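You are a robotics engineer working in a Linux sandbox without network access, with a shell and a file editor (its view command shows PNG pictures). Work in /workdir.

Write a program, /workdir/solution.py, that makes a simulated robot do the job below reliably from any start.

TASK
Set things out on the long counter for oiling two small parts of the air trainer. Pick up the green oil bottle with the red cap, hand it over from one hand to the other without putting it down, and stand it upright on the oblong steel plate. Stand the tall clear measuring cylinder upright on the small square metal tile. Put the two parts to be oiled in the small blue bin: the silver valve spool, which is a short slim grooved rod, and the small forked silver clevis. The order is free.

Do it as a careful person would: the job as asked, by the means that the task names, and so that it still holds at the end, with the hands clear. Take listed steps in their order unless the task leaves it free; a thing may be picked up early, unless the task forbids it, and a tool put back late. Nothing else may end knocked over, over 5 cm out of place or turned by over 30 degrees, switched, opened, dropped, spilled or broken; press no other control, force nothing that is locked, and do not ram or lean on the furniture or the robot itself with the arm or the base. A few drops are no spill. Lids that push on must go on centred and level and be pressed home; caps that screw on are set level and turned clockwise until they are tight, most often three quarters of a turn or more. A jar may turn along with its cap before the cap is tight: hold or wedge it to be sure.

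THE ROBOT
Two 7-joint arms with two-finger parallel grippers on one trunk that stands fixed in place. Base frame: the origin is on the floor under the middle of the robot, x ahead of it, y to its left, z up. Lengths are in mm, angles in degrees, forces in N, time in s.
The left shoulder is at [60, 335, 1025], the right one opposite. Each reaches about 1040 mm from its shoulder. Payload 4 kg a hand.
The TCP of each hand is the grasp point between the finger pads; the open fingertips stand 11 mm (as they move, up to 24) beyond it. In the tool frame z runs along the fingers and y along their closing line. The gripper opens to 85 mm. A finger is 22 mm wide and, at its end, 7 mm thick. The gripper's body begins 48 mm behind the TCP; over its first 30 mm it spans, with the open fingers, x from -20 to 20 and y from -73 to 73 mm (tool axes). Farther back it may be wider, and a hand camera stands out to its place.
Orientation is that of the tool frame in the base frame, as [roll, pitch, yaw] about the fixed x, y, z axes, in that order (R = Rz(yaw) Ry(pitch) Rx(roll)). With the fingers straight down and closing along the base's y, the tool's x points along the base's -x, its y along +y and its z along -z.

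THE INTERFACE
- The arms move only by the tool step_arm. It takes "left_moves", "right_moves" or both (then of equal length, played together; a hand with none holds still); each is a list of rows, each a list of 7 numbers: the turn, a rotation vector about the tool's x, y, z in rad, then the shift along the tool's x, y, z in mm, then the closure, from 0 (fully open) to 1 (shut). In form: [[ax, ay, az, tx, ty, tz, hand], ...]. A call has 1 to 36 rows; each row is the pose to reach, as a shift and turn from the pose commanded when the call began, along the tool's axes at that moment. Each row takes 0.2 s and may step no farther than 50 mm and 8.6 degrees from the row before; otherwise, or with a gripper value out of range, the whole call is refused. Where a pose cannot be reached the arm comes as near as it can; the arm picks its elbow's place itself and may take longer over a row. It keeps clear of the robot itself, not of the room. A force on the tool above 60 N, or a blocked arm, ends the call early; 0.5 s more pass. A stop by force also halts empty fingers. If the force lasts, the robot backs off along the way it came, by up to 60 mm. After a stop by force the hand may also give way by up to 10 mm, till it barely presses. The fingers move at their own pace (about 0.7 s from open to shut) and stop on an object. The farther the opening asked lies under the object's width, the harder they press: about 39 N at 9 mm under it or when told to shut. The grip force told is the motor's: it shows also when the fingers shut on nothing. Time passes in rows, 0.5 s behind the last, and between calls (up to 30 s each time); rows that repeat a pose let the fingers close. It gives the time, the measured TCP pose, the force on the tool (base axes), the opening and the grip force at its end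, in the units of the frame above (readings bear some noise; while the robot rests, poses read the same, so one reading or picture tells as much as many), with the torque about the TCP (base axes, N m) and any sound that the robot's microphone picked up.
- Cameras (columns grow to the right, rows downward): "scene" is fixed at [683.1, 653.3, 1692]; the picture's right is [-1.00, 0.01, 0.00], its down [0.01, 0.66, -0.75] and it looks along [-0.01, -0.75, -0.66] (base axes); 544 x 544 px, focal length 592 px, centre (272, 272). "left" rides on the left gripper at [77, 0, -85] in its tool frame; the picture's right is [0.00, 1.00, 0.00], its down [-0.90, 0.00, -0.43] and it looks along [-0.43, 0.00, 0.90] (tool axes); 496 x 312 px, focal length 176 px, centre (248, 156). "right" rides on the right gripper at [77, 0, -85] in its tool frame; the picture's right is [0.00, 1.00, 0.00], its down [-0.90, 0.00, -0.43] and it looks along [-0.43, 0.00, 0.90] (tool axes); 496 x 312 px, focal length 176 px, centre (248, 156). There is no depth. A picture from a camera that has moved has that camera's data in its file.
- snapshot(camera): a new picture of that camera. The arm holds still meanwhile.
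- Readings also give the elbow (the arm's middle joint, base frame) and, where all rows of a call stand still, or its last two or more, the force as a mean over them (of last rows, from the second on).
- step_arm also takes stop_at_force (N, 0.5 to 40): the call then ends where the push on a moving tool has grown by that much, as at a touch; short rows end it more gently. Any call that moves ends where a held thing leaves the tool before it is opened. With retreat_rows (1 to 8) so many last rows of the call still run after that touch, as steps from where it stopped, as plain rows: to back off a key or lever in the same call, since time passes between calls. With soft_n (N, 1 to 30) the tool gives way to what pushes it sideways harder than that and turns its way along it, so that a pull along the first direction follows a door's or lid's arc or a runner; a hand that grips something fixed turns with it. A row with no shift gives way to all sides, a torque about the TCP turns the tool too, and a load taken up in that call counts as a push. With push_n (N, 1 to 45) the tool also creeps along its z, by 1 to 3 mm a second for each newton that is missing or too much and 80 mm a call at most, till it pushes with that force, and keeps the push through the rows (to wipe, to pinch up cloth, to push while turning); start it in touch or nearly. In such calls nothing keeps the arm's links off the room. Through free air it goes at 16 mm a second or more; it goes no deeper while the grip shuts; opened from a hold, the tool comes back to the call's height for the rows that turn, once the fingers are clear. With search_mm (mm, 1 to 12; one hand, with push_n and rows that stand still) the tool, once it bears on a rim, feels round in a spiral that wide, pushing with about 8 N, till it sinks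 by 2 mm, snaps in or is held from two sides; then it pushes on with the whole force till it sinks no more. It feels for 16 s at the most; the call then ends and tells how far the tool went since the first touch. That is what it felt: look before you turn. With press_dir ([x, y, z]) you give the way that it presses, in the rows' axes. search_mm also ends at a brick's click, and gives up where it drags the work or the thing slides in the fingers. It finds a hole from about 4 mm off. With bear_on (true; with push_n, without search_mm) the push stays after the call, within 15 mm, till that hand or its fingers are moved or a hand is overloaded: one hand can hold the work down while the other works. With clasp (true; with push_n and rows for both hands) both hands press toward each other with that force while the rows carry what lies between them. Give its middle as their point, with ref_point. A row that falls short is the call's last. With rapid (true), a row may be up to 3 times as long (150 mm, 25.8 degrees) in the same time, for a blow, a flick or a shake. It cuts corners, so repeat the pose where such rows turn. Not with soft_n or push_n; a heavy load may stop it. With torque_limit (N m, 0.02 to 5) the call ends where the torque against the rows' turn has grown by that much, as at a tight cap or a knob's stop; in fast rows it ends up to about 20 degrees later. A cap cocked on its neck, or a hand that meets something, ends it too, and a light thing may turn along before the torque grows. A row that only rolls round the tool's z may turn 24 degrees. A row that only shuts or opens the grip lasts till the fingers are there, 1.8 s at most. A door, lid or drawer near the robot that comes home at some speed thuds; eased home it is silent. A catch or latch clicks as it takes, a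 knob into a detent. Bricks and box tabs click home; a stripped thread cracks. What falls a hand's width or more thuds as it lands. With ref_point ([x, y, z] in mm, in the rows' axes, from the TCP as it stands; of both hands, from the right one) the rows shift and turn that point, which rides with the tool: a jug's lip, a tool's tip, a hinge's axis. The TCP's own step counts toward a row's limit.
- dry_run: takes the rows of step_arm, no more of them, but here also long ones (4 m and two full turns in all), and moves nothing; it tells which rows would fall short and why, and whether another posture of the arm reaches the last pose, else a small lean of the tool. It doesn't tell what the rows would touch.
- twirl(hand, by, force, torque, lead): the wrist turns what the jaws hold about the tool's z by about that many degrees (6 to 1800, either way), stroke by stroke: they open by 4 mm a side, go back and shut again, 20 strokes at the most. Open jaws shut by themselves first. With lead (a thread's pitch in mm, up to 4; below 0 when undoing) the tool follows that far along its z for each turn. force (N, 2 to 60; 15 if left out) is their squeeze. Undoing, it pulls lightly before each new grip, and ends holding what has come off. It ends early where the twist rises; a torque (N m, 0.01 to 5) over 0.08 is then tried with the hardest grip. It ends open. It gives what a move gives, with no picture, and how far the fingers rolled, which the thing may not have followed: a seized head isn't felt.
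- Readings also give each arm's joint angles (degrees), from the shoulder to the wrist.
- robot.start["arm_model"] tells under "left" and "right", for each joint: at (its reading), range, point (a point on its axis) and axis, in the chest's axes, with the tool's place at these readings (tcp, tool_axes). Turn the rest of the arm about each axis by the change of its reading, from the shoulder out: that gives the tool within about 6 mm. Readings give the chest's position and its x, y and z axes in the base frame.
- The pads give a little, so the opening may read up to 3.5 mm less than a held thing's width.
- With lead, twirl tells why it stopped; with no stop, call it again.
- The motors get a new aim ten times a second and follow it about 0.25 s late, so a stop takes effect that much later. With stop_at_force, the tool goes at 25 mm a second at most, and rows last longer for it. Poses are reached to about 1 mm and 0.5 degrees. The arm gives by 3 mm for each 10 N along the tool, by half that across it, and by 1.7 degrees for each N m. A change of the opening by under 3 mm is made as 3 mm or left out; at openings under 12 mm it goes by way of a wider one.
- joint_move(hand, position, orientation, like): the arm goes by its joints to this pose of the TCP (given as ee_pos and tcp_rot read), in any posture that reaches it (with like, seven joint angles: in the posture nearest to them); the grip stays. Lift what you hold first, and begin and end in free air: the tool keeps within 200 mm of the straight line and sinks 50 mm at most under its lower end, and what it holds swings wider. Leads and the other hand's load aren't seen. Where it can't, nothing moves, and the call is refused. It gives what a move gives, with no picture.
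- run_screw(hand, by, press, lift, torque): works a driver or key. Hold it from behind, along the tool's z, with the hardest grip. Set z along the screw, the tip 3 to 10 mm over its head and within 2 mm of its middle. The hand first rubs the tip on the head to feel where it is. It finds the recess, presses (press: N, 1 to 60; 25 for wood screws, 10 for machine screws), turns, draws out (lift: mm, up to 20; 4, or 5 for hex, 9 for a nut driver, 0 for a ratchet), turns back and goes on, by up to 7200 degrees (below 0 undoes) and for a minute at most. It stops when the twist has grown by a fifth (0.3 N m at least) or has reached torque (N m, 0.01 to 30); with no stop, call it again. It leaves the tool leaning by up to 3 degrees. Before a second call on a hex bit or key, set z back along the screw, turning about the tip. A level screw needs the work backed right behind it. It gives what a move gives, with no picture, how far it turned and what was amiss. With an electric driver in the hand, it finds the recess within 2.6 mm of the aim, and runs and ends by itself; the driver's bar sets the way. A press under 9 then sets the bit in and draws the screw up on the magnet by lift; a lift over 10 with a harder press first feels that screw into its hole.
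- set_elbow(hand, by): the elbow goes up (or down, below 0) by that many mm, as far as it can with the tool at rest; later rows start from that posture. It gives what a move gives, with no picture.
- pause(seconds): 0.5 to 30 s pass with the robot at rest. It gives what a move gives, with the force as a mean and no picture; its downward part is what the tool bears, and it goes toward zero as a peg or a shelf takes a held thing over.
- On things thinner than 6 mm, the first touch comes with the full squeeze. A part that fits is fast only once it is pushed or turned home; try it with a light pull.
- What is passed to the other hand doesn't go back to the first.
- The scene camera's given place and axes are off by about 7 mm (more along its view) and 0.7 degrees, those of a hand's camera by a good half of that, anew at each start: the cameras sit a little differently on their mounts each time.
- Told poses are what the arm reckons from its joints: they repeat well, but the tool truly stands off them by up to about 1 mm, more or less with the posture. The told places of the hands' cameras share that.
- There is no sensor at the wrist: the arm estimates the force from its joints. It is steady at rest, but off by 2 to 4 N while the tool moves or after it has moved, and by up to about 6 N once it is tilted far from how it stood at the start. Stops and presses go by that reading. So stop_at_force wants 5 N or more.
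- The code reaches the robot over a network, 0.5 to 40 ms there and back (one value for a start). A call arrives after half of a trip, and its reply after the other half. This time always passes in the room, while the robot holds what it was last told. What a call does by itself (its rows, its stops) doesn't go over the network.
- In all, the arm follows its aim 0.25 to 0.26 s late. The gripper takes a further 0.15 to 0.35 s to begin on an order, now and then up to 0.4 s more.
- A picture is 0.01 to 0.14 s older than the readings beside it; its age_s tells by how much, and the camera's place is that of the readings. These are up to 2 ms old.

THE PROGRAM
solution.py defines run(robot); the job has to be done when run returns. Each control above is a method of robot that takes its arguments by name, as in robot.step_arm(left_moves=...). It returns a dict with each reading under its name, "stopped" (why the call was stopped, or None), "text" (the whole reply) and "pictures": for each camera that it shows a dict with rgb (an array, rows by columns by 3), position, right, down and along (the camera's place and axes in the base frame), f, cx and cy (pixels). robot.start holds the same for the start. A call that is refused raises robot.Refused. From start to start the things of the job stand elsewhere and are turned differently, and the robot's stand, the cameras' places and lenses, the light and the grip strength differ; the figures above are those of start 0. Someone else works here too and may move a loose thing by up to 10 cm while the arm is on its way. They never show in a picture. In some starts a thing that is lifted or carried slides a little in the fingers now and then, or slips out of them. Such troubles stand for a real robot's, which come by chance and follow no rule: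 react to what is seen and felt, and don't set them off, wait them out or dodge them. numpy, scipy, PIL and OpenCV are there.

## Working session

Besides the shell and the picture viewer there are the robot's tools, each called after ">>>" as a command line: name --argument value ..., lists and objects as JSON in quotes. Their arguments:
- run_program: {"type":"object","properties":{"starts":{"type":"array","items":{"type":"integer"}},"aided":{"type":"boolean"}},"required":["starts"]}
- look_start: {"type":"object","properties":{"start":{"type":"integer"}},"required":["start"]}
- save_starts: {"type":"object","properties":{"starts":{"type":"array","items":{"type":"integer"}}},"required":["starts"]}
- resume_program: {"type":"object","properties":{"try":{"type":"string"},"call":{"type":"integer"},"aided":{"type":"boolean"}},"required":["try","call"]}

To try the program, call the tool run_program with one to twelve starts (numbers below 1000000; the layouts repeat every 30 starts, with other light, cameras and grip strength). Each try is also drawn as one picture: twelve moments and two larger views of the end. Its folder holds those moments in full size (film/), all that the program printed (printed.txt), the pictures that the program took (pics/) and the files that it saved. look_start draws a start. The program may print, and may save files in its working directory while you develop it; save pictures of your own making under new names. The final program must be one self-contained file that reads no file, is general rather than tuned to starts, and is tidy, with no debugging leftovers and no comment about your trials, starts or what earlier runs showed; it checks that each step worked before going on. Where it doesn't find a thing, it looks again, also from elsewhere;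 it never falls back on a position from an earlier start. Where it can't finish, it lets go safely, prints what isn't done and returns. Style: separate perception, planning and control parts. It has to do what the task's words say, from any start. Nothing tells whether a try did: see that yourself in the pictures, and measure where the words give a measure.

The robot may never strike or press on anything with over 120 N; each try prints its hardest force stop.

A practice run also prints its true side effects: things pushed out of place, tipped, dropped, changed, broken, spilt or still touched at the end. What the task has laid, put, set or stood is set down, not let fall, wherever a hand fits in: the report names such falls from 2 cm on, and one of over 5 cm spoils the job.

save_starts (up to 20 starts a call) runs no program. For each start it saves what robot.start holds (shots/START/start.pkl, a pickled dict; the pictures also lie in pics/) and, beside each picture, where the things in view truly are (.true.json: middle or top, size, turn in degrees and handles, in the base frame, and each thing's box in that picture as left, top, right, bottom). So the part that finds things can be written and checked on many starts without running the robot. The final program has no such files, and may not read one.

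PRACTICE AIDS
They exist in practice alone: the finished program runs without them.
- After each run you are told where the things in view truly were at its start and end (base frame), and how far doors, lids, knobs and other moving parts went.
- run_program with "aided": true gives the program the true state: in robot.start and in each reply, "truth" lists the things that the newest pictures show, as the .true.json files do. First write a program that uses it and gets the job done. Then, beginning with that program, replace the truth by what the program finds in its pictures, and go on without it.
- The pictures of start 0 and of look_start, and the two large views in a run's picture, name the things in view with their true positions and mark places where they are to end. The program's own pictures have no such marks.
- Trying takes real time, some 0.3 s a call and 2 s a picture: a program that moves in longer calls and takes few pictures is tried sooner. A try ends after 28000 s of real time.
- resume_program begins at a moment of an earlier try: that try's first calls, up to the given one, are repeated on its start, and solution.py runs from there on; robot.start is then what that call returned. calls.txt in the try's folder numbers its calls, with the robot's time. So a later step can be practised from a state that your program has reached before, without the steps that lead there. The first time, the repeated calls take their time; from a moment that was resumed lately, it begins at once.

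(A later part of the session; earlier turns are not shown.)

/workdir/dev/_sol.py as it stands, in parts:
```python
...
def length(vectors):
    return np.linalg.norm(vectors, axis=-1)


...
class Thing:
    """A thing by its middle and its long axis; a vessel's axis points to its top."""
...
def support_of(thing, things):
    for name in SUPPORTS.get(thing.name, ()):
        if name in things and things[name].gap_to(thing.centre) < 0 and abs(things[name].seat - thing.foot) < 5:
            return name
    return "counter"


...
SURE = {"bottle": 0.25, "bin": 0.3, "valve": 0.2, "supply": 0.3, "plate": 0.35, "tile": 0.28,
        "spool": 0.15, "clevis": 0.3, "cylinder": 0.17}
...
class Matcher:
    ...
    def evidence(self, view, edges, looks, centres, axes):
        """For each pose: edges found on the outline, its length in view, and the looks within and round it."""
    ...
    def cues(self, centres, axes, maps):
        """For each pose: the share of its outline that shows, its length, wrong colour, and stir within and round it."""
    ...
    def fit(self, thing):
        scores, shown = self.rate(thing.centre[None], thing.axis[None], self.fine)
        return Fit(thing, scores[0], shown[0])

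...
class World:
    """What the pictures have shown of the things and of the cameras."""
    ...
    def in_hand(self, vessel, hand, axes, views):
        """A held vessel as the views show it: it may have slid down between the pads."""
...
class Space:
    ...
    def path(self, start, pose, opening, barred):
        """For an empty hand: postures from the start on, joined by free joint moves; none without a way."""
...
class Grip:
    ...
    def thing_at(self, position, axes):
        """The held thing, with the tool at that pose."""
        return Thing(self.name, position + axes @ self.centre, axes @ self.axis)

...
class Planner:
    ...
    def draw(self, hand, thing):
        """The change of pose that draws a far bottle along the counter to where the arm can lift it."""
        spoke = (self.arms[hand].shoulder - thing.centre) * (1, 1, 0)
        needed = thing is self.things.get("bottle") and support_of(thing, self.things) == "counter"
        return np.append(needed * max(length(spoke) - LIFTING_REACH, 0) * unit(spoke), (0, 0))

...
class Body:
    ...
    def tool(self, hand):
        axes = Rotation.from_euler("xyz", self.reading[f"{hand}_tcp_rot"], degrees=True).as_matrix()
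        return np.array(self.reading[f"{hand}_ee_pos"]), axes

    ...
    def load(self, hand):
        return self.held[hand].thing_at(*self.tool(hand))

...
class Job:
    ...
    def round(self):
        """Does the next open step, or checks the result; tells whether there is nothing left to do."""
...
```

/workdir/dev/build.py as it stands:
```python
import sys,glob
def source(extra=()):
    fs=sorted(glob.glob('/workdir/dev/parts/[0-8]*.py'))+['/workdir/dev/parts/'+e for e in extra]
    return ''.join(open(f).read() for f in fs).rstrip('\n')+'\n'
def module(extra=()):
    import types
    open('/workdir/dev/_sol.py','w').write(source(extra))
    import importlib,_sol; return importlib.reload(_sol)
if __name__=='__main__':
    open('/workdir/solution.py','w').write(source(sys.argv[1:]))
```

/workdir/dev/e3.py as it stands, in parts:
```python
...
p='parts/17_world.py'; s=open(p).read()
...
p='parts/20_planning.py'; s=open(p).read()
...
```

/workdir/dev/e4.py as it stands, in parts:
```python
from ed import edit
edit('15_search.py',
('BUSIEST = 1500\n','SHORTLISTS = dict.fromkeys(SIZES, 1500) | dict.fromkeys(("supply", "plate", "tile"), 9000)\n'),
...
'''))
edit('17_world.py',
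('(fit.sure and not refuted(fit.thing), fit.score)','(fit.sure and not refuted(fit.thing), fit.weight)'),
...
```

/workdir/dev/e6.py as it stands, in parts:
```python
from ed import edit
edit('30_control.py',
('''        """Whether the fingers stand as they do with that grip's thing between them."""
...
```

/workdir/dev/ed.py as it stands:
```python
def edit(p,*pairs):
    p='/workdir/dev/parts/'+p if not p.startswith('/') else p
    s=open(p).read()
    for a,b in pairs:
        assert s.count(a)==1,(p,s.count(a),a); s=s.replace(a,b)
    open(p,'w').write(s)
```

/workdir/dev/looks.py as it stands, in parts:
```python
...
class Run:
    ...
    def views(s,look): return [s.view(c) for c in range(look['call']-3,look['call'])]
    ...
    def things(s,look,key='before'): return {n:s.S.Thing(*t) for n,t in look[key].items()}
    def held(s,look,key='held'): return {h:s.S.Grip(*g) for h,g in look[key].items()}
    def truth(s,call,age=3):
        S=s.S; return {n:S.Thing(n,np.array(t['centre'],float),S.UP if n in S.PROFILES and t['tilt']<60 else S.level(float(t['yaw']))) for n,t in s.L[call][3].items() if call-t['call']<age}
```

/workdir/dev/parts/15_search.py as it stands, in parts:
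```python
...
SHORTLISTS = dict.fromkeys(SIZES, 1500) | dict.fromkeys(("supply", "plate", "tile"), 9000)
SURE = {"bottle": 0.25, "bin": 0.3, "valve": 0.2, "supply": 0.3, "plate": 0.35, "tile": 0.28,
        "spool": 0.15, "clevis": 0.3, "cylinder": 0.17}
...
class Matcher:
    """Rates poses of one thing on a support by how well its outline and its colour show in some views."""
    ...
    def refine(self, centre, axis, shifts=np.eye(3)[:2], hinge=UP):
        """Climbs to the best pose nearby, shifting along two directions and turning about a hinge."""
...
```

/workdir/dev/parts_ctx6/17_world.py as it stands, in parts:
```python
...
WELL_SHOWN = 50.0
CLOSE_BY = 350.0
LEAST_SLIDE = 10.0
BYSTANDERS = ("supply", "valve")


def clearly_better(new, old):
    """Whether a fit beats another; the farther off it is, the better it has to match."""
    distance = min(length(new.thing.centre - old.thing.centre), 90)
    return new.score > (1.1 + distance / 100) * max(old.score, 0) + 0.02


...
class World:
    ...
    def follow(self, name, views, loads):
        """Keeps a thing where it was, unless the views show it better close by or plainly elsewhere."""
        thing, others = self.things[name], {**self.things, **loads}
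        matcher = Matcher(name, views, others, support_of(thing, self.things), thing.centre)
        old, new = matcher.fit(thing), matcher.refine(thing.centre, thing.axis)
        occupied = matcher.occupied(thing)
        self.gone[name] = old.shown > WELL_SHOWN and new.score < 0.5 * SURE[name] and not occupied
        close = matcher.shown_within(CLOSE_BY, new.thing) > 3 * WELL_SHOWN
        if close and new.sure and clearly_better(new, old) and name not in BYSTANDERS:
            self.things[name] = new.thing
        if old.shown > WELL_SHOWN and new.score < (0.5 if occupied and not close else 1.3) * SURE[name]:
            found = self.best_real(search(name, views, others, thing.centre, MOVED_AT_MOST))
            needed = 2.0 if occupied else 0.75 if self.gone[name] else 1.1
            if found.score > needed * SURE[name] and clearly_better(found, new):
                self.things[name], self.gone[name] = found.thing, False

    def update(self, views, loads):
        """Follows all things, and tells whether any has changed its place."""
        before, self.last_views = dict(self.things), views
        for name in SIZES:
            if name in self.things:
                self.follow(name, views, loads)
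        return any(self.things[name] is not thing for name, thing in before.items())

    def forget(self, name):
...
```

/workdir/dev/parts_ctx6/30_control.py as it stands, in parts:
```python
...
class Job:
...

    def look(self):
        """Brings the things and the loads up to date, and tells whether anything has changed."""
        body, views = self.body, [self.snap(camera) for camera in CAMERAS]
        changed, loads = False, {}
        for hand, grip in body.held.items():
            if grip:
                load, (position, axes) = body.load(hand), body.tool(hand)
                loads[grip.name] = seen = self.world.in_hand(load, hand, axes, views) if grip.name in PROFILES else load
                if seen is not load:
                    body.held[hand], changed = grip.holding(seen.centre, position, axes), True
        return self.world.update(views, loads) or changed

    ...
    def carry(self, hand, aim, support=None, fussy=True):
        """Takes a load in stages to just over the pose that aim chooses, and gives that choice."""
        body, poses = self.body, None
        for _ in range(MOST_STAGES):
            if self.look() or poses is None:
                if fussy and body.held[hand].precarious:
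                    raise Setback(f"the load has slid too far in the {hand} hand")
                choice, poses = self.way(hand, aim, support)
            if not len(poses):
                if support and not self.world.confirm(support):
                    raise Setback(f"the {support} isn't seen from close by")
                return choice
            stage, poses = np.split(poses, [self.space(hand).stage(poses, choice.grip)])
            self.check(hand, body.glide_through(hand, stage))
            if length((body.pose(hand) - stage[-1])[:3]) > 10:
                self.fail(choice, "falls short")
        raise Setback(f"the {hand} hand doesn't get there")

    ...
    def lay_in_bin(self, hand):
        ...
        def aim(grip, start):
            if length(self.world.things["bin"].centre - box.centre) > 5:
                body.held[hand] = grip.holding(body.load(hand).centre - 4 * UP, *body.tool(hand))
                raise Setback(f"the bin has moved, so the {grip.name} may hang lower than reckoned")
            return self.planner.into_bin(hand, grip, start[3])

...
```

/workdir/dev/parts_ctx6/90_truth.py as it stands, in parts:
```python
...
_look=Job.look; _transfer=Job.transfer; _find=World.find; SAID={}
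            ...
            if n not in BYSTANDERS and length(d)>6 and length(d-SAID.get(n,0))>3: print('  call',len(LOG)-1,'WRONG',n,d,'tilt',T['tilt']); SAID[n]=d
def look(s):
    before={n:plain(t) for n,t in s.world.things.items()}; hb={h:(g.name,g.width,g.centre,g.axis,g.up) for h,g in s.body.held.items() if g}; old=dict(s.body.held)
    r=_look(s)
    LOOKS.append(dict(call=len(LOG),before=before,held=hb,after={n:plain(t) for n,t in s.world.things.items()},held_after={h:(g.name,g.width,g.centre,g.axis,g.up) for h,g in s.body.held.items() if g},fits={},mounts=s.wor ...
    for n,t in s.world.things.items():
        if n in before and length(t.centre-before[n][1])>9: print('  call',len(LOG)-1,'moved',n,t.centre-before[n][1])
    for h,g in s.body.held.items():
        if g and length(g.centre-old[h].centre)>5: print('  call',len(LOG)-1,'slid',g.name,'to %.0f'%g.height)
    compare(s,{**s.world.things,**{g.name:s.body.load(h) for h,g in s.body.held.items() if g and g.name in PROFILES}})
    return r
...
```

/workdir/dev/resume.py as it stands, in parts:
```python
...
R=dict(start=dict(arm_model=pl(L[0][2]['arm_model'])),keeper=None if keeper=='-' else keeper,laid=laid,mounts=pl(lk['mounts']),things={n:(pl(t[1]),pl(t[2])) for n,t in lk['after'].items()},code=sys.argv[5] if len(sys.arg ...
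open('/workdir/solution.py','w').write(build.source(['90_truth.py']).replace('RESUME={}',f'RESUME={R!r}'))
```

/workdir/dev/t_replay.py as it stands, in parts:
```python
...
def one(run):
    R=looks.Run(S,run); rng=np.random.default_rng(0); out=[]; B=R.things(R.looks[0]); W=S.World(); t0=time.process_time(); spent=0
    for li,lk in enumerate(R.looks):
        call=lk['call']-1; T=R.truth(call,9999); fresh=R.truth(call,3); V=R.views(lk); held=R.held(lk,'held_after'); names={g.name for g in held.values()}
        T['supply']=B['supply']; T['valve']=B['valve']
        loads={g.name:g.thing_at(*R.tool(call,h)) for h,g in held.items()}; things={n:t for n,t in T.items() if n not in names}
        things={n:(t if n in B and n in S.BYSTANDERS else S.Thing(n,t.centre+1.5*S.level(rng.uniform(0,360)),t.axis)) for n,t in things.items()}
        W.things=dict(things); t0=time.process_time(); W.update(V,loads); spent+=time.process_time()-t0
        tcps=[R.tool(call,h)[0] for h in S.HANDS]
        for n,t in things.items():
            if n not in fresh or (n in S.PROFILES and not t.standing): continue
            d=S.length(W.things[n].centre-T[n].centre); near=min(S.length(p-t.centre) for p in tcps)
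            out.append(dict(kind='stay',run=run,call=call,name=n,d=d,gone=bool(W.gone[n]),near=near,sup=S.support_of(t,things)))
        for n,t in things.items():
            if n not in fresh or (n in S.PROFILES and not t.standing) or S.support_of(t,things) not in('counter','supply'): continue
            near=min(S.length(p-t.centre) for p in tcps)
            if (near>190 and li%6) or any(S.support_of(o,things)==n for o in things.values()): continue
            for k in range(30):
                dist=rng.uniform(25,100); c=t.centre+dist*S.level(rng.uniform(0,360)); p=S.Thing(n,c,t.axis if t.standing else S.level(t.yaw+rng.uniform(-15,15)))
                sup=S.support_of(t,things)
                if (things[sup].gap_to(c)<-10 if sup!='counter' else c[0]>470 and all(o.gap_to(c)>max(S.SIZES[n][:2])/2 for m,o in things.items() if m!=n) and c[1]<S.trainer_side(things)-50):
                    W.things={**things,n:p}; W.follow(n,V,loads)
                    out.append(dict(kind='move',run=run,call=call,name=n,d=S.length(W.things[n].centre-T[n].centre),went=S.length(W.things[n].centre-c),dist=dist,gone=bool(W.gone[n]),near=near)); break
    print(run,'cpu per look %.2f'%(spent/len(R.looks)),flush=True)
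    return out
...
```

```bash
cd /workdir/dev; export OMP_NUM_THREADS=1 OPENBLAS_NUM_THREADS=1
(python3 t_surv2.py /tmp/surv_b.pkl > /tmp/surv_b.txt 2>&1 &) 
python3 - <<'E'
import pickle,numpy as np
np.set_printoptions(precision=2,suppress=True,linewidth=200)
D=pickle.load(open('/tmp/bin2.pkl','rb'))
q=lambda x:np.percentile(x,[0,1,5,25,50,75,95,99,100])
print('survey err',q([r['err'] for r in D if r['moved']<1]))
for label,sel in(('rim',[r for r in D if r['carrying'] and r['near']<170]),('else',[r for r in D if not(r['carrying'] and r['near']<170)])):
    print(label,len(sel))
    for k in range(5):
        C=[r['cases'][k] for r in sel if r['cases'][k]['shown']>50]
        print(' d',C[0]['d'],len(C),'\n  ratio',q([c['old']/c['new'] for c in C]),'\n  go',q([c['go'] for c in C]),'\n  err',q([c['err'] for c in C]),'\n  new',q([c['new'] for c in C]),'\n  old',q([c['old'] for c in C]))
E
```

```text
survey err [0.18 0.18 0.38 1.51 2.03 2.77 3.52 3.52 3.52]
rim 740
 d 0 736 
  ratio [0.53 0.58 0.69 0.81 0.89 0.94 1.   1.06 1.11] 
  go [0.   0.   0.44 1.3  2.4  3.68 4.76 5.45 7.48] 
  err [0.12 0.53 1.01 1.79 2.33 2.92 3.73 4.38 7.35] 
  new [0.15 0.22 0.51 0.57 0.6  0.64 0.68 0.72 0.73] 
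  old [0.11 0.19 0.39 0.48 0.53 0.58 0.65 0.69 0.72]
 d 6 736 
  ratio [0.37 0.4  0.48 0.59 0.66 0.73 0.82 0.88 1.01] 
  go [ 0.62  2.1   3.35  5.25  6.33  7.6   9.59 11.06 14.26] 
  err [ 0.09  0.44  0.98  1.68  2.24  2.78  3.62  4.57 11.83] 
  new [0.14 0.22 0.51 0.57 0.61 0.64 0.68 0.72 0.77] 
  old [0.08 0.14 0.26 0.35 0.4  0.44 0.51 0.56 0.65]
 d 10 735 
  ratio [0.02 0.26 0.34 0.43 0.5  0.57 0.66 0.75 0.82] 
  go [ 3.92  6.04  6.84  9.   10.19 11.54 13.47 14.37 15.73] 
  err [ 0.13  0.44  0.93  1.66  2.25  2.78  3.72  4.44 19.22] 
  new [0.14 0.22 0.52 0.57 0.61 0.64 0.68 0.72 0.77] 
  old [0.   0.08 0.19 0.26 0.3  0.34 0.41 0.45 0.51]
 d 16 737 
  ratio [0.01 0.11 0.17 0.25 0.33 0.39 0.5  0.58 0.87] 
  go [ 1.01 10.88 12.26 13.88 15.29 16.29 17.98 19.23 19.9 ] 
  err [ 0.12  0.47  1.02  1.85  2.39  3.05  4.52 13.1  31.57] 
  new [0.12 0.21 0.48 0.57 0.6  0.63 0.67 0.7  0.73] 
  old [0.01 0.03 0.09 0.15 0.19 0.23 0.3  0.34 0.41]
 d 25 734 
  ratio [-0.26 -0.08 -0.01  0.12  0.22  0.31  0.52  0.63  0.8 ] 
  go [ 0.79  3.79 10.89 15.66 18.48 20.69 23.61 25.01 26.19] 
  err [ 0.11  1.56  2.47  4.69  7.71 11.25 20.85 28.46 33.95] 
  new [0.09 0.13 0.28 0.36 0.44 0.52 0.6  0.64 0.73] 
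  old [-0.05 -0.03 -0.    0.05  0.09  0.14  0.2   0.25  0.33]
else 213
 d 0 209 
  ratio [0.77 0.82 0.87 0.94 0.98 0.99 1.01 1.02 1.03] 
  go [ 0.    0.    0.12  0.73  1.5   3.23  4.74  5.14 19.01] 
  err [ 0.    0.39  0.87  1.74  2.33  2.98  4.18  4.83 16.51] 
  new [0.23 0.28 0.5  0.59 0.63 0.66 0.71 0.72 0.73] 
  old [0.23 0.27 0.46 0.56 0.61 0.64 0.69 0.71 0.71]
 d 6 209 
  ratio [0.51 0.54 0.61 0.68 0.74 0.81 0.88 0.94 1.04] 
  go [ 1.58  2.38  3.    5.39  6.06  6.89  9.01 10.09 10.7 ] 
  err [0.23 0.48 0.89 1.72 2.37 2.93 3.86 5.   8.19] 
  new [0.23 0.25 0.5  0.59 0.63 0.66 0.71 0.72 0.72] 
  old [0.13 0.19 0.32 0.42 0.47 0.51 0.56 0.6  0.61]
 d 10 209 
  ratio [0.27 0.33 0.39 0.52 0.57 0.64 0.71 0.76 0.77] 
  go [ 3.56  5.97  7.28  9.28 10.08 11.05 13.   14.55 16.16] 
  err [0.37 0.44 0.85 1.72 2.44 3.02 3.86 4.63 9.25] 
  new [0.23 0.24 0.5  0.59 0.63 0.66 0.71 0.72 0.72] 
  old [0.07 0.1  0.22 0.32 0.36 0.4  0.45 0.48 0.51]
 d 16 208 
  ratio [0.14 0.19 0.25 0.33 0.41 0.47 0.52 0.57 0.67] 
  go [ 5.37  8.8  11.63 14.02 15.55 16.42 17.85 18.65 19.01] 
  err [ 0.17  0.42  0.73  1.95  2.49  3.12  4.17  8.1  20.9 ] 
  new [0.24 0.26 0.48 0.59 0.62 0.65 0.71 0.72 0.73] 
  old [0.05 0.08 0.15 0.2  0.25 0.29 0.33 0.37 0.39]
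 d 25 209 
  ratio [-0.1  -0.03  0.04  0.17  0.25  0.37  0.58  0.75  0.79] 
  go [ 1.58  3.94 11.9  17.88 20.01 22.38 24.59 25.92 26.62] 
  err [ 0.38  0.82  1.51  3.62  5.87  8.87 21.64 29.5  37.47] 
  new [0.12 0.22 0.3  0.42 0.51 0.57 0.65 0.7  0.71] 
  old [-0.04 -0.01  0.02  0.08  0.13  0.18  0.25  0.3   0.3 ]
```

```bash
cd /workdir/dev; export OMP_NUM_THREADS=1 OPENBLAS_NUM_THREADS=1
python3 - <<'E'
import pickle,numpy as np,glob,collections
np.set_printoptions(precision=2,suppress=True,linewidth=200)
D=pickle.load(open('/tmp/bin2.pkl','rb'))
for k in range(4):
    C=[r['cases'][k] for r in D if r['cases'][k]['shown']>50]
    print('d',C[0]['d'],len(C),[(g,ra,sum(c['go']>g and c['old']<ra*c['new'] and c['new']>0.3 for c in C)) for g in (5.5,6,7) for ra in (0.65,0.7,0.75)])
C=[r['cases'][0] for r in D]
print(np.percentile([abs(c['turn']) for c in C],[50,90,99,100]))
print([(r['run'],r['call'],{k:round(float(v),2) for k,v in r['cases'][0].items()}) for r in D if r['cases'][0]['go']>5.5 and r['cases'][0]['old']<0.75*r['cases'][0]['new']])
# changes of the others during part carries
cnt=collections.defaultdict(list); n=0
for f in sorted(glob.glob('/workdir/runs/02[01]*/looks.pkl')):
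    for lk in pickle.load(open(f,'rb')):
        if any(g[0] in('spool','clevis') for g in lk['held'].values()):
            n+=1
            for name,t in lk['after'].items():
                if name in lk['before']:
                    d=np.linalg.norm(t[1]-lk['before'][name][1])
                    if d>0 or np.linalg.norm(t[2]-lk['before'][name][2])>0: cnt[name].append(d)
print(n,{k:(len(v),np.percentile(v,[50,90,100])) for k,v in cnt.items()})
E
```

```text
d 0 945 [(5.5, 0.65, np.int64(0)), (5.5, 0.7, np.int64(0)), (5.5, 0.75, np.int64(1)), (6, 0.65, np.int64(0)), (6, 0.7, np.int64(0)), (6, 0.75, np.int64(0)), (7, 0.65, np.int64(0)), (7, 0.7, np.int64(0)), (7, 0.75, np.int64(0))]
d 6 945 [(5.5, 0.65, np.int64(313)), (5.5, 0.7, np.int64(436)), (5.5, 0.75, np.int64(545)), (6, 0.65, np.int64(267)), (6, 0.7, np.int64(364)), (6, 0.75, np.int64(452)), (7, 0.65, np.int64(181)), (7, 0.7, np.int64(229)), (7, 0.75, np.int64(265))]
d 10 944 [(5.5, 0.65, np.int64(834)), (5.5, 0.7, np.int64(898)), (5.5, 0.75, np.int64(915)), (6, 0.65, np.int64(832)), (6, 0.7, np.int64(896)), (6, 0.75, np.int64(913)), (7, 0.65, np.int64(800)), (7, 0.7, np.int64(855)), (7, 0.75, np.int64(870))]
d 16 945 [(5.5, 0.65, np.int64(924)), (5.5, 0.7, np.int64(924)), (5.5, 0.75, np.int64(924)), (6, 0.65, np.int64(924)), (6, 0.7, np.int64(924)), (6, 0.75, np.int64(924)), (7, 0.65, np.int64(924)), (7, 0.7, np.int64(924)), (7, 0.75, np.int64(924))]
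[0.36 1.31 2.44 6.8 ]
[('019_start41', 318, {'d': 0.0, 'old': 0.0, 'shown': 7.06, 'new': 0.19, 'go': 19.49, 'turn': 1.07, 'err': 19.49, 'close': 0.65}), ('019_start41', 326, {'d': 0.0, 'old': 0.0, 'shown': 7.01, 'new': 0.08, 'go': 7.32, 'turn': 6.8, 'err': 7.32, 'close': 30.88}), ('021_start69', 288, {'d': 0.0, 'old': 0.45, 'shown': 552.56, 'new': 0.63, 'go': 5.8, 'turn': -0.36, 'err': 3.01, 'close': 445.26})]
594 {'tile': (23, array([1.18, 1.98, 2.9 ])), 'bin': (53, array([ 3.04,  4.37, 32.73])), 'plate': (6, array([1.44, 2.86, 3.04])), 'spool': (1, array([6.08, 6.08, 6.08])), 'clevis': (40, array([ 0.98,  2.66, 12.41])), 'cylinder': (6, array([1.6 , 3.57, 4.4 ]))}
```

```bash
cd /workdir/dev; python3 - <<'E'
from ed import edit
edit('17_world.py',
("""LEAST_SLIDE = 10.0
""","""LEAST_SLIDE = 10.0
LEAST_PUSH = 6.0
SLIGHT_SHIFT = 3.5
"""),
("""        if close and new.sure and clearly_better(new, old) and name not in BYSTANDERS:
            self.things[name] = new.thing
        if old.shown > WELL_SHOWN and new.score < (0.5 if occupied and not close else 1.3) * SURE[name]:
""","""        sharper = close and clearly_better(new, old) and name not in ("bin", *BYSTANDERS)
        pushed = name == "bin" and old.score < 0.7 * new.score and length(new.thing.centre - thing.centre) > LEAST_PUSH
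        if new.sure and (sharper or pushed):
            self.things[name] = new.thing
        faint = new.score < (0.5 if occupied and not close else 1.3) * SURE[name]
        if old.shown > WELL_SHOWN and (faint or pushed):
"""),
('''    def update(self, views, loads):
        """Follows all things, and tells whether any has changed its place."""
''','''    def update(self, views, loads, heeded):
        """Follows all things; tells whether the heeded one has shifted at all, or another more than slightly."""
'''),
("""        return any(self.things[name] is not thing for name, thing in before.items())
""","""        return any(length(self.things[name].centre - thing.centre) > SLIGHT_SHIFT * (name != heeded)
                   for name, thing in before.items())
"""))
edit('30_control.py',
('''    def look(self):
        """Brings the things and the loads up to date, and tells whether anything has changed."""
''','''    def look(self, heeded=None):
        """Brings the things and the loads up to date, and tells whether a plan has to be made anew."""
'''),
("self.world.update(views, loads) or changed","self.world.update(views, loads, heeded) or changed"),
("            if self.look() or poses is None:","            if self.look(support) or poses is None:"),
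("""            if length(self.world.things["bin"].centre - box.centre) > 5:""","""            if self.world.things["bin"] is not box:"""))
edit('90_truth.py',("def look(s):","def look(s,*a):"),("r=_look(s)","r=_look(s,*a)"))
E
sed -i 's/W.update(V,loads)/W.update(V,loads,None)/' t_replay.py; sleep 420; cat /tmp/surv_b.txt
```

```text
(no output)
```

```bash
sleep 400; cat /tmp/surv_b.txt; pgrep -f t_surv2 | wc -l
```

```text
bottle    n=54 true min 0.53 med 0.69 shown min 663| false max 0.28 med 0.00 | 1.4s
bin       n=54 true min 0.56 med 0.66 shown min 1772| false max 0.53 med 0.00 | 1.1s
     ratio 0.81 021_start69 good 0.66 (at truth 0.66/3149) bad 0.53/3188 at [572. 145. 925.]
     ratio 0.80 021_start72 good 0.66 (at truth 0.66/3170) bad 0.53/3234 at [486. 151. 925.]
     ratio 0.79 020_start47 good 0.64 (at truth 0.64/3711) bad 0.50/3705 at [460.  60. 925.]
     ratio 0.68 020_start46 good 0.56 (at truth 0.56/1772) bad 0.38/1889 at [582. 250. 925.]
valve     n=54 true min 0.35 med 0.44 shown min 198| false max 0.33 med 0.06 | 0.6s
     ratio 0.82 021_start70 good 0.38 (at truth 0.34/198) bad 0.32/157 at [ 866. -521.  918.]
     ratio 0.72 016_start33 good 0.35 (at truth 0.35/385) bad 0.25/382 at [ 765. -604.  918.]
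     ratio 0.69 020_start62 good 0.40 (at truth 0.39/530) bad 0.28/379 at [ 423. -736.  918.]
     ratio 0.69 012_start18 good 0.47 (at truth 0.47/370) bad 0.33/374 at [ 687. -524.  918.]
supply    n=54 true min 0.42 med 0.50 shown min 769| false max 0.46 med 0.28 | 7.1s
     ratio 0.98 021_start66 good 0.46 (at truth 0.47/1366) bad 0.45/332 at [1071.  438.  938.]
     ratio 0.96 019_start42 good 0.48 (at truth 0.48/1392) bad 0.46/319 at [1087.  451.  938.]
     ratio 0.90 020_start63 good 0.49 (at truth 0.49/1401) bad 0.44/317 at [1076.  409.  938.]
     ratio 0.89 020_start49 good 0.52 (at truth 0.53/990) bad 0.46/324 at [1072.  437.  938.]
plate     n=54 true min 0.36 med 0.61 shown min 881| false max 0.55 med 0.32 | 8.4s
     ratio 0.79 017_start15 good 0.51 (at truth 0.51/1305) bad 0.40/1246 at [ 865. -289.  906.]
     ratio 0.79 020_start62 good 0.36 (at truth 0.35/881) bad 0.29/752 at [ 987. -474.  906.]
     ratio 0.75 009_start11 good 0.74 (at truth 0.74/1232) bad 0.55/1210 at [889.  71. 906.]
     ratio 0.75 008_start8 good 0.64 (at truth 0.64/1783) bad 0.48/1771 at [ 830. -168.  906.]
tile      n=54 true min 0.46 med 0.64 shown min 708| false max 0.33 med 0.21 | 2.1s
clevis    n=54 true min 0.43 med 0.55 shown min 808| false max 0.35 med 0.24 | 3.7s
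     ratio 0.81 008_start3 good 0.43 (at truth 0.43/1107) bad 0.35/95 at [528. 107. 910.]
     ratio 0.74 009_start10 good 0.45 (at truth 0.45/1098) bad 0.33/89 at [648.  77. 910.]
     ratio 0.71 016_start33 good 0.45 (at truth 0.45/1017) bad 0.32/102 at [533.  91. 910.]
     ratio 0.69 019_start40 good 0.47 (at truth 0.47/995) bad 0.32/69 at [646.  72. 910.]
spool     n=54 true min 0.19 med 0.35 shown min 291| false max 0.29 med 0.12 | 3.7s
     ratio 0.85 020_start61 good 0.34 (at truth 0.33/547) bad 0.29/147 at [751. 286. 911.]
     ratio 0.80 009_start10 good 0.24 (at truth 0.22/550) bad 0.19/107 at [647.  66. 908.]
     ratio 0.73 021_start64 good 0.20 (at truth 0.19/474) bad 0.14/134 at [574. 148. 908.]
     ratio 0.71 008_start4 good 0.23 (at truth 0.23/479) bad 0.16/311 at [715. 139. 908.]
cylinder  n=54 true min 0.23 med 0.34 shown min 598| false max 0.28 med 0.16 | 2.1s
     ratio 0.81 021_start67 good 0.27 (at truth 0.27/703) bad 0.22/238 at [1066.  416.  985.]
     ratio 0.81 020_start41 good 0.34 (at truth 0.34/1281) bad 0.28/219 at [1058.  395.  985.]
     ratio 0.75 019_start37 good 0.29 (at truth 0.28/766) bad 0.21/257 at [1057.  410.  985.]
     ratio 0.74 019_start43 good 0.29 (at truth 0.29/993) bad 0.22/249 at [965. 419. 985.]
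0
```

```bash
cd /workdir/dev; export OMP_NUM_THREADS=1 OPENBLAS_NUM_THREADS=1; cat t_surv.py; python3 t_surv.py 020_start62 plate; python3 - <<'E'
import pickle,numpy as np
A=pickle.load(open('/tmp/surv_a.pkl','rb'));B=pickle.load(open('/tmp/surv_b.pkl','rb'))
a={k.split('start')[1]:v for k,v in A.items()}; b={k.split('start')[1]:v for k,v in B.items()}
for n in b['0']:
    d=[b[k][n]['true'][0]-a[k][n]['true'][0] for k in a if k in b and n in a[k] and n in b[k]]
    print(n,np.round(np.percentile(d,[0,10,50,100]),3), 'lowest',sorted((round(v[n]['true'][0],2),k) for k,v in b.items())[:5])
E
```

```text
import sys,build,data,numpy as np,cv2
np.set_printoptions(precision=0,suppress=True,linewidth=200)
S=build.module()
run=sys.argv[1]; names=sys.argv[2:]
V,E=data.calibrated(S,run,upto=22); views=[v[1] for v in V][:9]; T=data.truth(S,V[-1][2])
print(E)
for name in names:
    things={n:t for n,t in T.items() if list(S.SIZES).index(n)<list(S.SIZES).index(name)}
    F=sorted(S.search(name,views,things),key=lambda f:-f.score)
    print(name,'truth',T[name].centre,T[name].yaw)
    for f in F[:4]: 
        m=S.Matcher(name,views,things,S.support_of(f.thing,things),f.thing.centre)
        print('  %.2f'%f.score,f.thing.centre,'%.0f'%f.thing.yaw,'shown %.0f'%f.shown,['%.2f'%x[0] for x in m.cues(f.thing.centre[None],f.thing.axis[None],m.fine)])
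    m=S.Matcher(name,views,things,S.support_of(T[name],things),T[name].centre); f=m.refine(T[name].centre,T[name].axis)
    print('  at truth %.2f'%f.score,f.thing.centre,['%.2f'%x[0] for x in m.cues(f.thing.centre[None],f.thing.axis[None],m.fine)])
    for v,mp in zip(views,m.fine):
        e=m.evidence(v,*mp,f.thing.centre[None],f.thing.axis[None])[0]
        print('     ',v.camera,'%.2f of %.0f'%(e[0]/(e[1]+1e-9),e[1]))
ims=[cv2.resize(data.draw(S,v,[T[n] for n in names],1),(496,312)) for v in views]
cv2.imwrite('m0.png',np.vstack([np.hstack(ims[i:i+3]) for i in (0,3,6)])[...,::-1])
{'scene': array([ 1., -4., -8.,  0., -0.,  0.]), 'left': array([ -3.,   4., -11.,   0.,   0.,  -0.]), 'right': array([-1., -7.,  1.,  0.,  0.,  0.])}
plate truth [ 945. -418.  906.] 38.0
  0.36 [ 944. -417.  906.] 38 shown 892 ['0.63', '892.43', '0.00', '0.42', '0.26']
  0.36 [ 944. -418.  906.] 38 shown 892 ['0.63', '892.41', '0.00', '0.42', '0.26']
  0.36 [ 945. -417.  906.] 38 shown 893 ['0.63', '892.57', '0.00', '0.42', '0.26']
  0.35 [ 948. -422.  906.] 38 shown 881 ['0.57', '880.54', '0.00', '0.39', '0.27']
  at truth 0.35 [ 948. -422.  906.] ['0.57', '880.88', '0.00', '0.39', '0.27']
      left 0.00 of 0
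      left 0.60 of 213
      left 0.00 of 0
      left 0.00 of 0
      right 0.00 of 0
      right 0.56 of 209
      right 0.59 of 266
      right 0.64 of 13
      scene 0.69 of 181
bottle [0.032 0.077 0.148 0.432] lowest [(np.float64(0.53), '44'), (np.float64(0.54), '1'), (np.float64(0.54), '10'), (np.float64(0.54), '13'), (np.float64(0.54), '43')]
bin [-0.012 -0.     0.     0.02 ] lowest [(np.float64(0.56), '46'), (np.float64(0.61), '73'), (np.float64(0.62), '12'), (np.float64(0.62), '32'), (np.float64(0.62), '41')]
valve [-0.018 -0.     0.001  0.024] lowest [(np.float64(0.34), '70'), (np.float64(0.35), '33'), (np.float64(0.35), '66'), (np.float64(0.38), '12'), (np.float64(0.38), '32')]
supply [-0.018 -0.002  0.     0.033] lowest [(np.float64(0.42), '16'), (np.float64(0.43), '0'), (np.float64(0.43), '39'), (np.float64(0.43), '44'), (np.float64(0.43), '60')]
plate [-0.008 -0.     0.     0.026] lowest [(np.float64(0.35), '62'), (np.float64(0.48), '32'), (np.float64(0.5), '2'), (np.float64(0.51), '15'), (np.float64(0.53), '39')]
tile [-0.015 -0.002  0.     0.025] lowest [(np.float64(0.46), '62'), (np.float64(0.49), '32'), (np.float64(0.52), '2'), (np.float64(0.52), '3'), (np.float64(0.53), '67')]
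clevis [-0.022 -0.004  0.     0.017] lowest [(np.float64(0.43), '3'), (np.float64(0.44), '70'), (np.float64(0.45), '10'), (np.float64(0.45), '33'), (np.float64(0.46), '42')]
spool [-0.035 -0.009  0.     0.073] lowest [(np.float64(0.18), '34'), (np.float64(0.19), '64'), (np.float64(0.22), '10'), (np.float64(0.22), '32'), (np.float64(0.22), '70')]
cylinder [-0.011 -0.001  0.     0.019] lowest [(np.float64(0.23), '48'), (np.float64(0.27), '19'), (np.float64(0.27), '6'), (np.float64(0.27), '67'), (np.float64(0.28), '35')]
```

View /workdir/dev/m0.png

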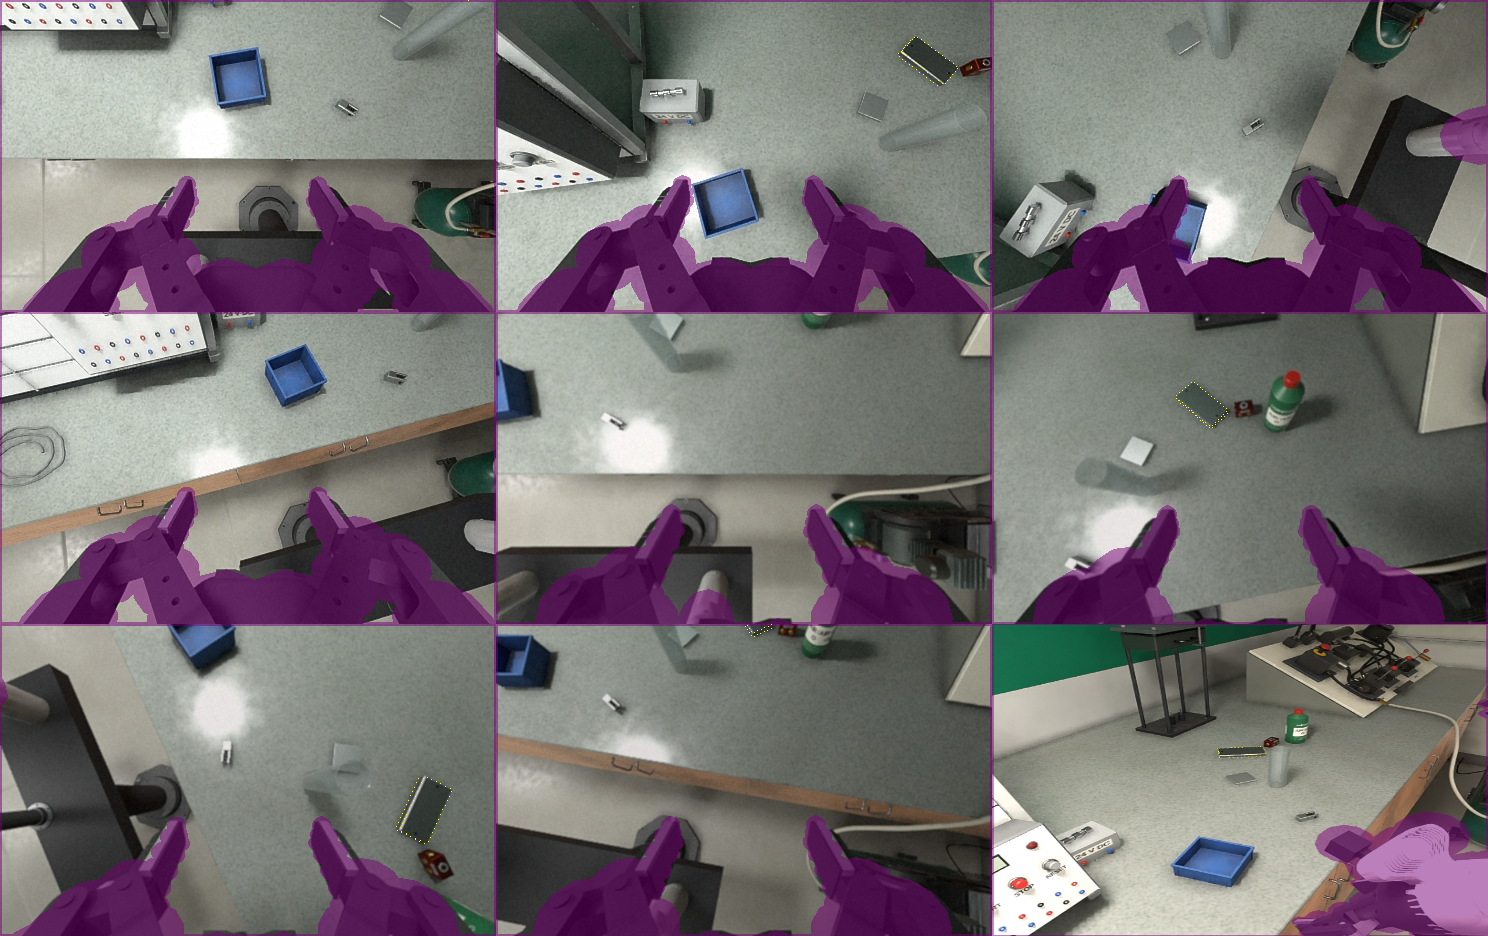

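```bash
cd /workdir/dev; export OMP_NUM_THREADS=1 OPENBLAS_NUM_THREADS=1
python3 - <<'E'
from ed import edit
edit('15_search.py',('SURE = {"bottle": 0.25,','SURE = {"bottle": 0.3,'))
E
cat > t_inhand3.py <<'E'
"""in_hand on logged looks with a held vessel: error against the truth, without the likeness gate"""
import build,looks,sys,glob,os,pickle,numpy as np,cv2
cv2.setNumThreads(1)
S=build.module()
def one(run):
    R=looks.Run(S,run); out=[]; rng=np.random.default_rng(1)
    for lk in R.looks:
        call=lk['call']-1; T=R.truth(call,3)
        for h,g in R.held(lk).items():
            if g.name not in S.PROFILES or g.name not in T: continue
            pos,axes=R.tool(call,h); load=g.thing_at(pos,axes); slid=(load.centre-T[g.name].centre)@load.axis
            if slid<8 and rng.random()>0.12: continue
            V=R.views(lk); W=S.World(); seen=W.in_hand(load,h,axes,V)
            m=S.Matcher(g.name,V,{},None,load.centre); tr=S.Thing(g.name,T[g.name].centre,load.axis); f=m.refine(tr.centre,tr.axis,np.array([-load.axis,np.cross(load.axis,axes[:,1])]),axes[:,1])
            out.append((run,call,g.name,slid,(seen.centre-T[g.name].centre)@load.axis,f.score))
    return out
if __name__=='__main__':
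    from multiprocessing import Pool
    runs=[os.path.basename(r) for a in sys.argv[1:] for r in sorted(glob.glob('/workdir/runs/'+a))]
    with Pool(2) as p: D=sum(p.map(one,runs,1),[])
    for n in S.PROFILES:
        A=[d for d in D if d[2]==n]; print(n,len(A),'score at truth',np.percentile([d[5] for d in A],[0,2,10,50]).round(2))
        print('  slides',[(d[0][-2:],d[1],round(d[3]),round(d[4]),round(d[5],2)) for d in A if d[3]>=8])
        print('  false',[(d[0][-2:],d[1],round(d[3]),round(d[4])) for d in A if d[3]<8 and abs(d[4])>8])
E
time python3 t_inhand3.py '017*' '019*' '020*' '021*' | sed 's/np.float64//g; s/np.int64//g'
```

```text
bottle 40 score at truth [0.2 0.3 0.4 0.5]
  slides [('35', 62, 53, 0, (0.54)), ('35', 79, 23, 3, (0.57)), ('37', 44, 54, 0, (0.64)), ('39', 147, 25, 0, (0.5)), ('41', 89, 30, -1, (0.51)), ('62', 129, 29, 0, (0.44)), ('68', 44, 51, 1, (0.39))]
  false []
cylinder 3 score at truth [0.3 0.3 0.3 0.3]
  slides [('42', 41, 12, 1, (0.44)), ('68', 226, 51, 1, (0.31))]
  false []
real	0m8.722s
user	0m12.307s
sys	0m3.084s
```

```bash
cd /workdir/dev; export OMP_NUM_THREADS=1 OPENBLAS_NUM_THREADS=1
sed -i 's/SURE = {"bottle": 0.3,/SURE = {"bottle": 0.28,/' parts/15_search.py
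time timeout 570 python3 t_replay.py 021_start72 021_start68 020_start62 021_start69 | sed 's/np.float64//g; s/np.int64//g'
```

```text
021_start72 cpu per look 0.56
021_start68 cpu per look 0.60
021_start69 cpu per look 0.75
020_start62 cpu per look 1.44
bottle 226 false moves [] 0 false gone [] 0
    near 14 found 12 gone 2 wrong jump 0 missed []
    far  8 found 8 gone 0 wrong jump 0 missed []
bin 310 false moves [] 0 false gone [] 0
    near 41 found 41 gone 0 wrong jump 0 missed []
    far  22 found 21 gone 0 wrong jump 0 missed []
valve 116 false moves [] 0 false gone [] 0
    near 15 found 3 gone 2 wrong jump 5 missed [('t62', 36, 96), ('t62', 40, 72), ('t62', 44, 80), ('t62', 48, 30), ('t62', 198, 82), ('t62', 205, 53)]
    far  18 found 13 gone 0 wrong jump 4 missed []
supply 187 false moves [] 0 false gone [] 0
    near 20 found 12 gone 0 wrong jump 6 missed [('t62', 344, 79), ('t62', 348, 68), ('t69', 265, 88), ('t69', 269, 70), ('t69', 273, 38), ('t69', 277, 67)]
    far  10 found 6 gone 0 wrong jump 2 missed []
plate 310 false moves [] 0 false gone [('t62', 190, 107), ('t62', 259, 600), ('t62', 263, 525), ('t62', 267, 498), ('t62', 274, 488), ('t62', 278, 548)] 11
    near 20 found 10 gone 3 wrong jump 5 missed [('t72', 219, 99), ('t62', 48, 99), ('t62', 52, 92), ('t62', 56, 97), ('t62', 194, 81), ('t62', 198, 64)]
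    far  22 found 17 gone 1 wrong jump 2 missed []
tile 310 false moves [] 0 false gone [] 0
    near 57 found 53 gone 3 wrong jump 0 missed [('t62', 76, 82)]
    far  13 found 12 gone 1 wrong jump 0 missed []
clevis 267 false moves [] 0 false gone [] 0
    near 29 found 25 gone 1 wrong jump 0 missed [('t72', 207, 81), ('t62', 145, 61), ('t62', 149, 37)]
    far  18 found 17 gone 0 wrong jump 0 missed []
spool 232 false moves [] 0 false gone [] 0
    near 9 found 9 gone 0 wrong jump 0 missed []
    far  37 found 24 gone 0 wrong jump 5 missed []
cylinder 290 false moves [] 0 false gone [] 0
    near 52 found 41 gone 1 wrong jump 1 missed [('t68', 84, 32), ('t62', 68, 48), ('t62', 72, 81), ('t62', 76, 32), ('t62', 89, 88), ('t62', 93, 85)]
    far  11 found 10 gone 0 wrong jump 0 missed []
real	4m19.679s
user	7m17.664s
sys	0m7.181s
```

```bash
cd /workdir/dev; export OMP_NUM_THREADS=1 OPENBLAS_NUM_THREADS=1
cat > t_cues.py <<'E'
"""cues of a thing at its true place over the looks of a run"""
import build,looks,sys,numpy as np,cv2,data
S=build.module(); np.set_printoptions(precision=2,suppress=True,linewidth=200)
R=looks.Run(S,sys.argv[1]); name=sys.argv[2]; a,b=int(sys.argv[3]),int(sys.argv[4]); ims=[]
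for lk in R.looks:
    call=lk['call']-1
    if not a<=call<=b or name not in lk['before']: continue
    T=R.truth(call,9999); V=R.views(lk); B={n:S.Thing(*t) for n,t in lk['before'].items()}; held=R.held(lk,'held_after')
    loads={g.name:g.thing_at(*R.tool(call,h)) for h,g in held.items()}
    m=S.Matcher(name,V,{**B,**loads},S.support_of(B[name],B),B[name].centre); old=m.fit(B[name]); new=m.refine(B[name].centre,B[name].axis)
    per=lambda t:' '.join('%.2f/%.0f'%(e[0]/(e[1]+1e-9),e[1]) for e in (m.evidence(v,*mp,t.centre[None],t.axis[None])[0] for v,mp in zip(V,m.fine)))
    print(call,list(loads),'err %.0f'%S.length(T[name].centre-B[name].centre),'old %.2f new %.2f'%(old.score,new.score),np.array([x[0] for x in m.cues(new.thing.centre[None],new.thing.axis[None],m.fine)]),'|',per(new.thing))
    ims.append(np.hstack([cv2.resize(data.draw(S,v,[B[name]],1),(312*v.rgb.shape[1]//v.rgb.shape[0],312)) for v in V]))
cv2.imwrite('m0.png',np.vstack(ims[-3:])[...,::-1])
E
python3 t_cues.py 020_start62 plate 0 198
```

```text
21 [] err 1 old 0.34 new 0.39 [  0.63 471.45   0.     0.38   0.34] | 0.70/182 0.00/0 0.71/289
25 [] err 1 old 0.37 new 0.40 [  0.65 475.86   0.     0.38   0.3 ] | 0.70/182 0.00/0 0.76/294
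29 [] err 1 old 0.36 new 0.45 [  0.72 580.17   0.     0.37   0.31] | 0.71/182 0.00/0 0.82/398
36 ['bottle'] err 1 old 0.39 new 0.40 [  0.63 517.03   0.     0.37   0.32] | 0.71/183 0.00/0 0.70/334
40 ['bottle'] err 1 old 0.32 new 0.34 [  0.66 339.26   0.     0.49   0.37] | 0.73/183 0.00/0 0.83/156
44 ['bottle'] err 1 old 0.23 new 0.24 [  0.58 223.85   0.     0.6    0.4 ] | 0.76/185 0.00/0 0.64/39
48 ['bottle'] err 1 old 0.17 new 0.21 [  0.57 184.79   0.     0.64   0.41] | 0.76/185 0.00/0 0.00/0
52 ['bottle'] err 1 old 0.16 new 0.20 [  0.55 184.79   0.     0.64   0.41] | 0.73/185 0.00/0 0.00/0
56 ['bottle'] err 1 old 0.13 new 0.18 [  0.5  169.25   0.     0.64   0.36] | 0.68/169 0.00/0 0.00/0
60 ['bottle'] err 1 old 0.11 new 0.18 [  0.4  146.89   0.     0.55   0.37] | 0.57/147 0.00/0 0.00/0
64 ['bottle'] err 1 old 0.19 new 0.25 [  0.33 110.71   0.     0.23   0.17] | 0.31/24 0.00/0 0.56/86
68 ['bottle'] err 1 old 0.46 new 0.56 [  0.71 198.31   0.     0.22   0.19] | 0.00/0 0.00/0 0.93/198
72 ['bottle'] err 1 old 0.40 new 0.47 [  0.69 232.05   0.     0.32   0.21] | 0.00/0 0.00/0 0.87/232
76 ['bottle'] err 1 old 0.28 new 0.34 [  0.58 251.59   0.     0.42   0.32] | 0.00/0 0.00/0 0.72/252
80 ['bottle'] err 1 old 0.21 new 0.23 [  0.55 274.64   0.     0.57   0.35] | 0.56/39 0.00/0 0.69/235
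84 ['bottle'] err 1 old 0.22 new 0.23 [  0.58 291.44   0.     0.61   0.31] | 0.74/38 0.00/0 0.70/254
89 ['bottle'] err 1 old 0.20 new 0.20 [  0.54 367.5    0.     0.62   0.51] | 0.60/99 0.00/0 0.63/269
93 ['bottle'] err 1 old 0.21 new 0.22 [  0.63 392.83   0.     0.64   0.43] | 0.64/127 0.00/0 0.76/266
98 [] err 1 old 0.18 new 0.22 [  0.65 347.53   0.     0.67   0.44] | 0.78/185 0.00/0 0.75/163
106 [] err 1 old 0.17 new 0.20 [  0.59 204.27   0.     0.66   0.44] | 0.79/185 0.00/0 0.51/20
110 [] err 1 old 0.20 new 0.24 [  0.66 328.86   0.     0.64   0.43] | 0.78/184 0.83/124 0.52/21
114 [] err 1 old 0.17 new 0.20 [  0.65 276.49   0.     0.68   0.44] | 0.79/181 0.86/75 0.51/21
118 [] err 1 old 0.17 new 0.22 [  0.64 281.6    0.     0.65   0.52] | 0.78/185 0.85/76 0.54/20
122 [] err 1 old 0.17 new 0.20 [  0.66 307.17   0.     0.69   0.52] | 0.79/185 0.86/103 0.50/20
129 ['bottle'] err 1 old 0.20 new 0.20 [  0.65 366.14   0.     0.69   0.45] | 0.76/139 0.78/208 0.51/18
133 ['bottle'] err 1 old 0.19 new 0.20 [  0.59 270.44   0.     0.65   0.41] | 0.74/95 0.73/158 0.56/17
137 ['bottle'] err 1 old 0.20 new 0.21 [  0.59 282.02   0.     0.64   0.45] | 0.75/156 0.68/106 0.60/20
141 ['bottle'] err 1 old 0.18 new 0.20 [  0.61 246.87   0.     0.67   0.39] | 0.78/165 0.79/62 0.52/20
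145 ['bottle'] err 1 old 0.18 new 0.22 [  0.62 226.91   0.     0.65   0.39] | 0.77/165 0.81/61 0.00/0
149 ['bottle'] err 1 old 0.34 new 0.39 [  0.67 465.83   0.     0.41   0.35] | 0.72/164 0.70/59 0.80/242
153 ['bottle'] err 1 old 0.26 new 0.31 [  0.66 490.89   0.     0.53   0.4 ] | 0.74/165 0.70/53 0.74/273
157 ['bottle'] err 1 old 0.18 new 0.22 [  0.62 226.89   0.     0.65   0.39] | 0.77/165 0.81/61 0.00/0
161 ['bottle'] err 1 old 0.17 new 0.20 [  0.6  217.26   0.     0.66   0.39] | 0.77/165 0.75/53 0.00/0
169 ['bottle'] err 1 old 0.20 new 0.24 [  0.65 258.38   0.     0.64   0.4 ] | 0.79/128 0.82/130 0.00/0
174 ['bottle'] err 1 old 0.17 new 0.20 [  0.59 177.73   0.     0.66   0.42] | 0.79/178 0.00/0 0.00/0
178 ['bottle'] err 1 old 0.21 new 0.28 [  0.64 312.39   0.     0.56   0.37] | 0.71/177 0.00/0 0.82/135
182 ['bottle'] err 1 old 0.19 new 0.21 [  0.55 240.92   0.     0.63   0.41] | 0.70/169 0.00/0 0.68/72
186 ['bottle'] err 1 old 0.16 new 0.20 [  0.59 177.73   0.     0.66   0.42] | 0.79/178 0.00/0 0.00/0
190 ['bottle'] err 1 old 0.14 new 0.15 [  0.48 137.13   0.     0.67   0.42] | 0.68/137 0.00/0 0.00/0
194 ['bottle'] err 1 old 0.11 new 0.20 [  0.4  147.84   0.     0.5    0.43] | 0.56/148 0.00/0 -0.00/0
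198 ['bottle'] err 1 old 0.17 new 0.21 [  0.49 158.82   0.     0.56   0.3 ] | 0.67/159 0.00/0 0.00/0
```

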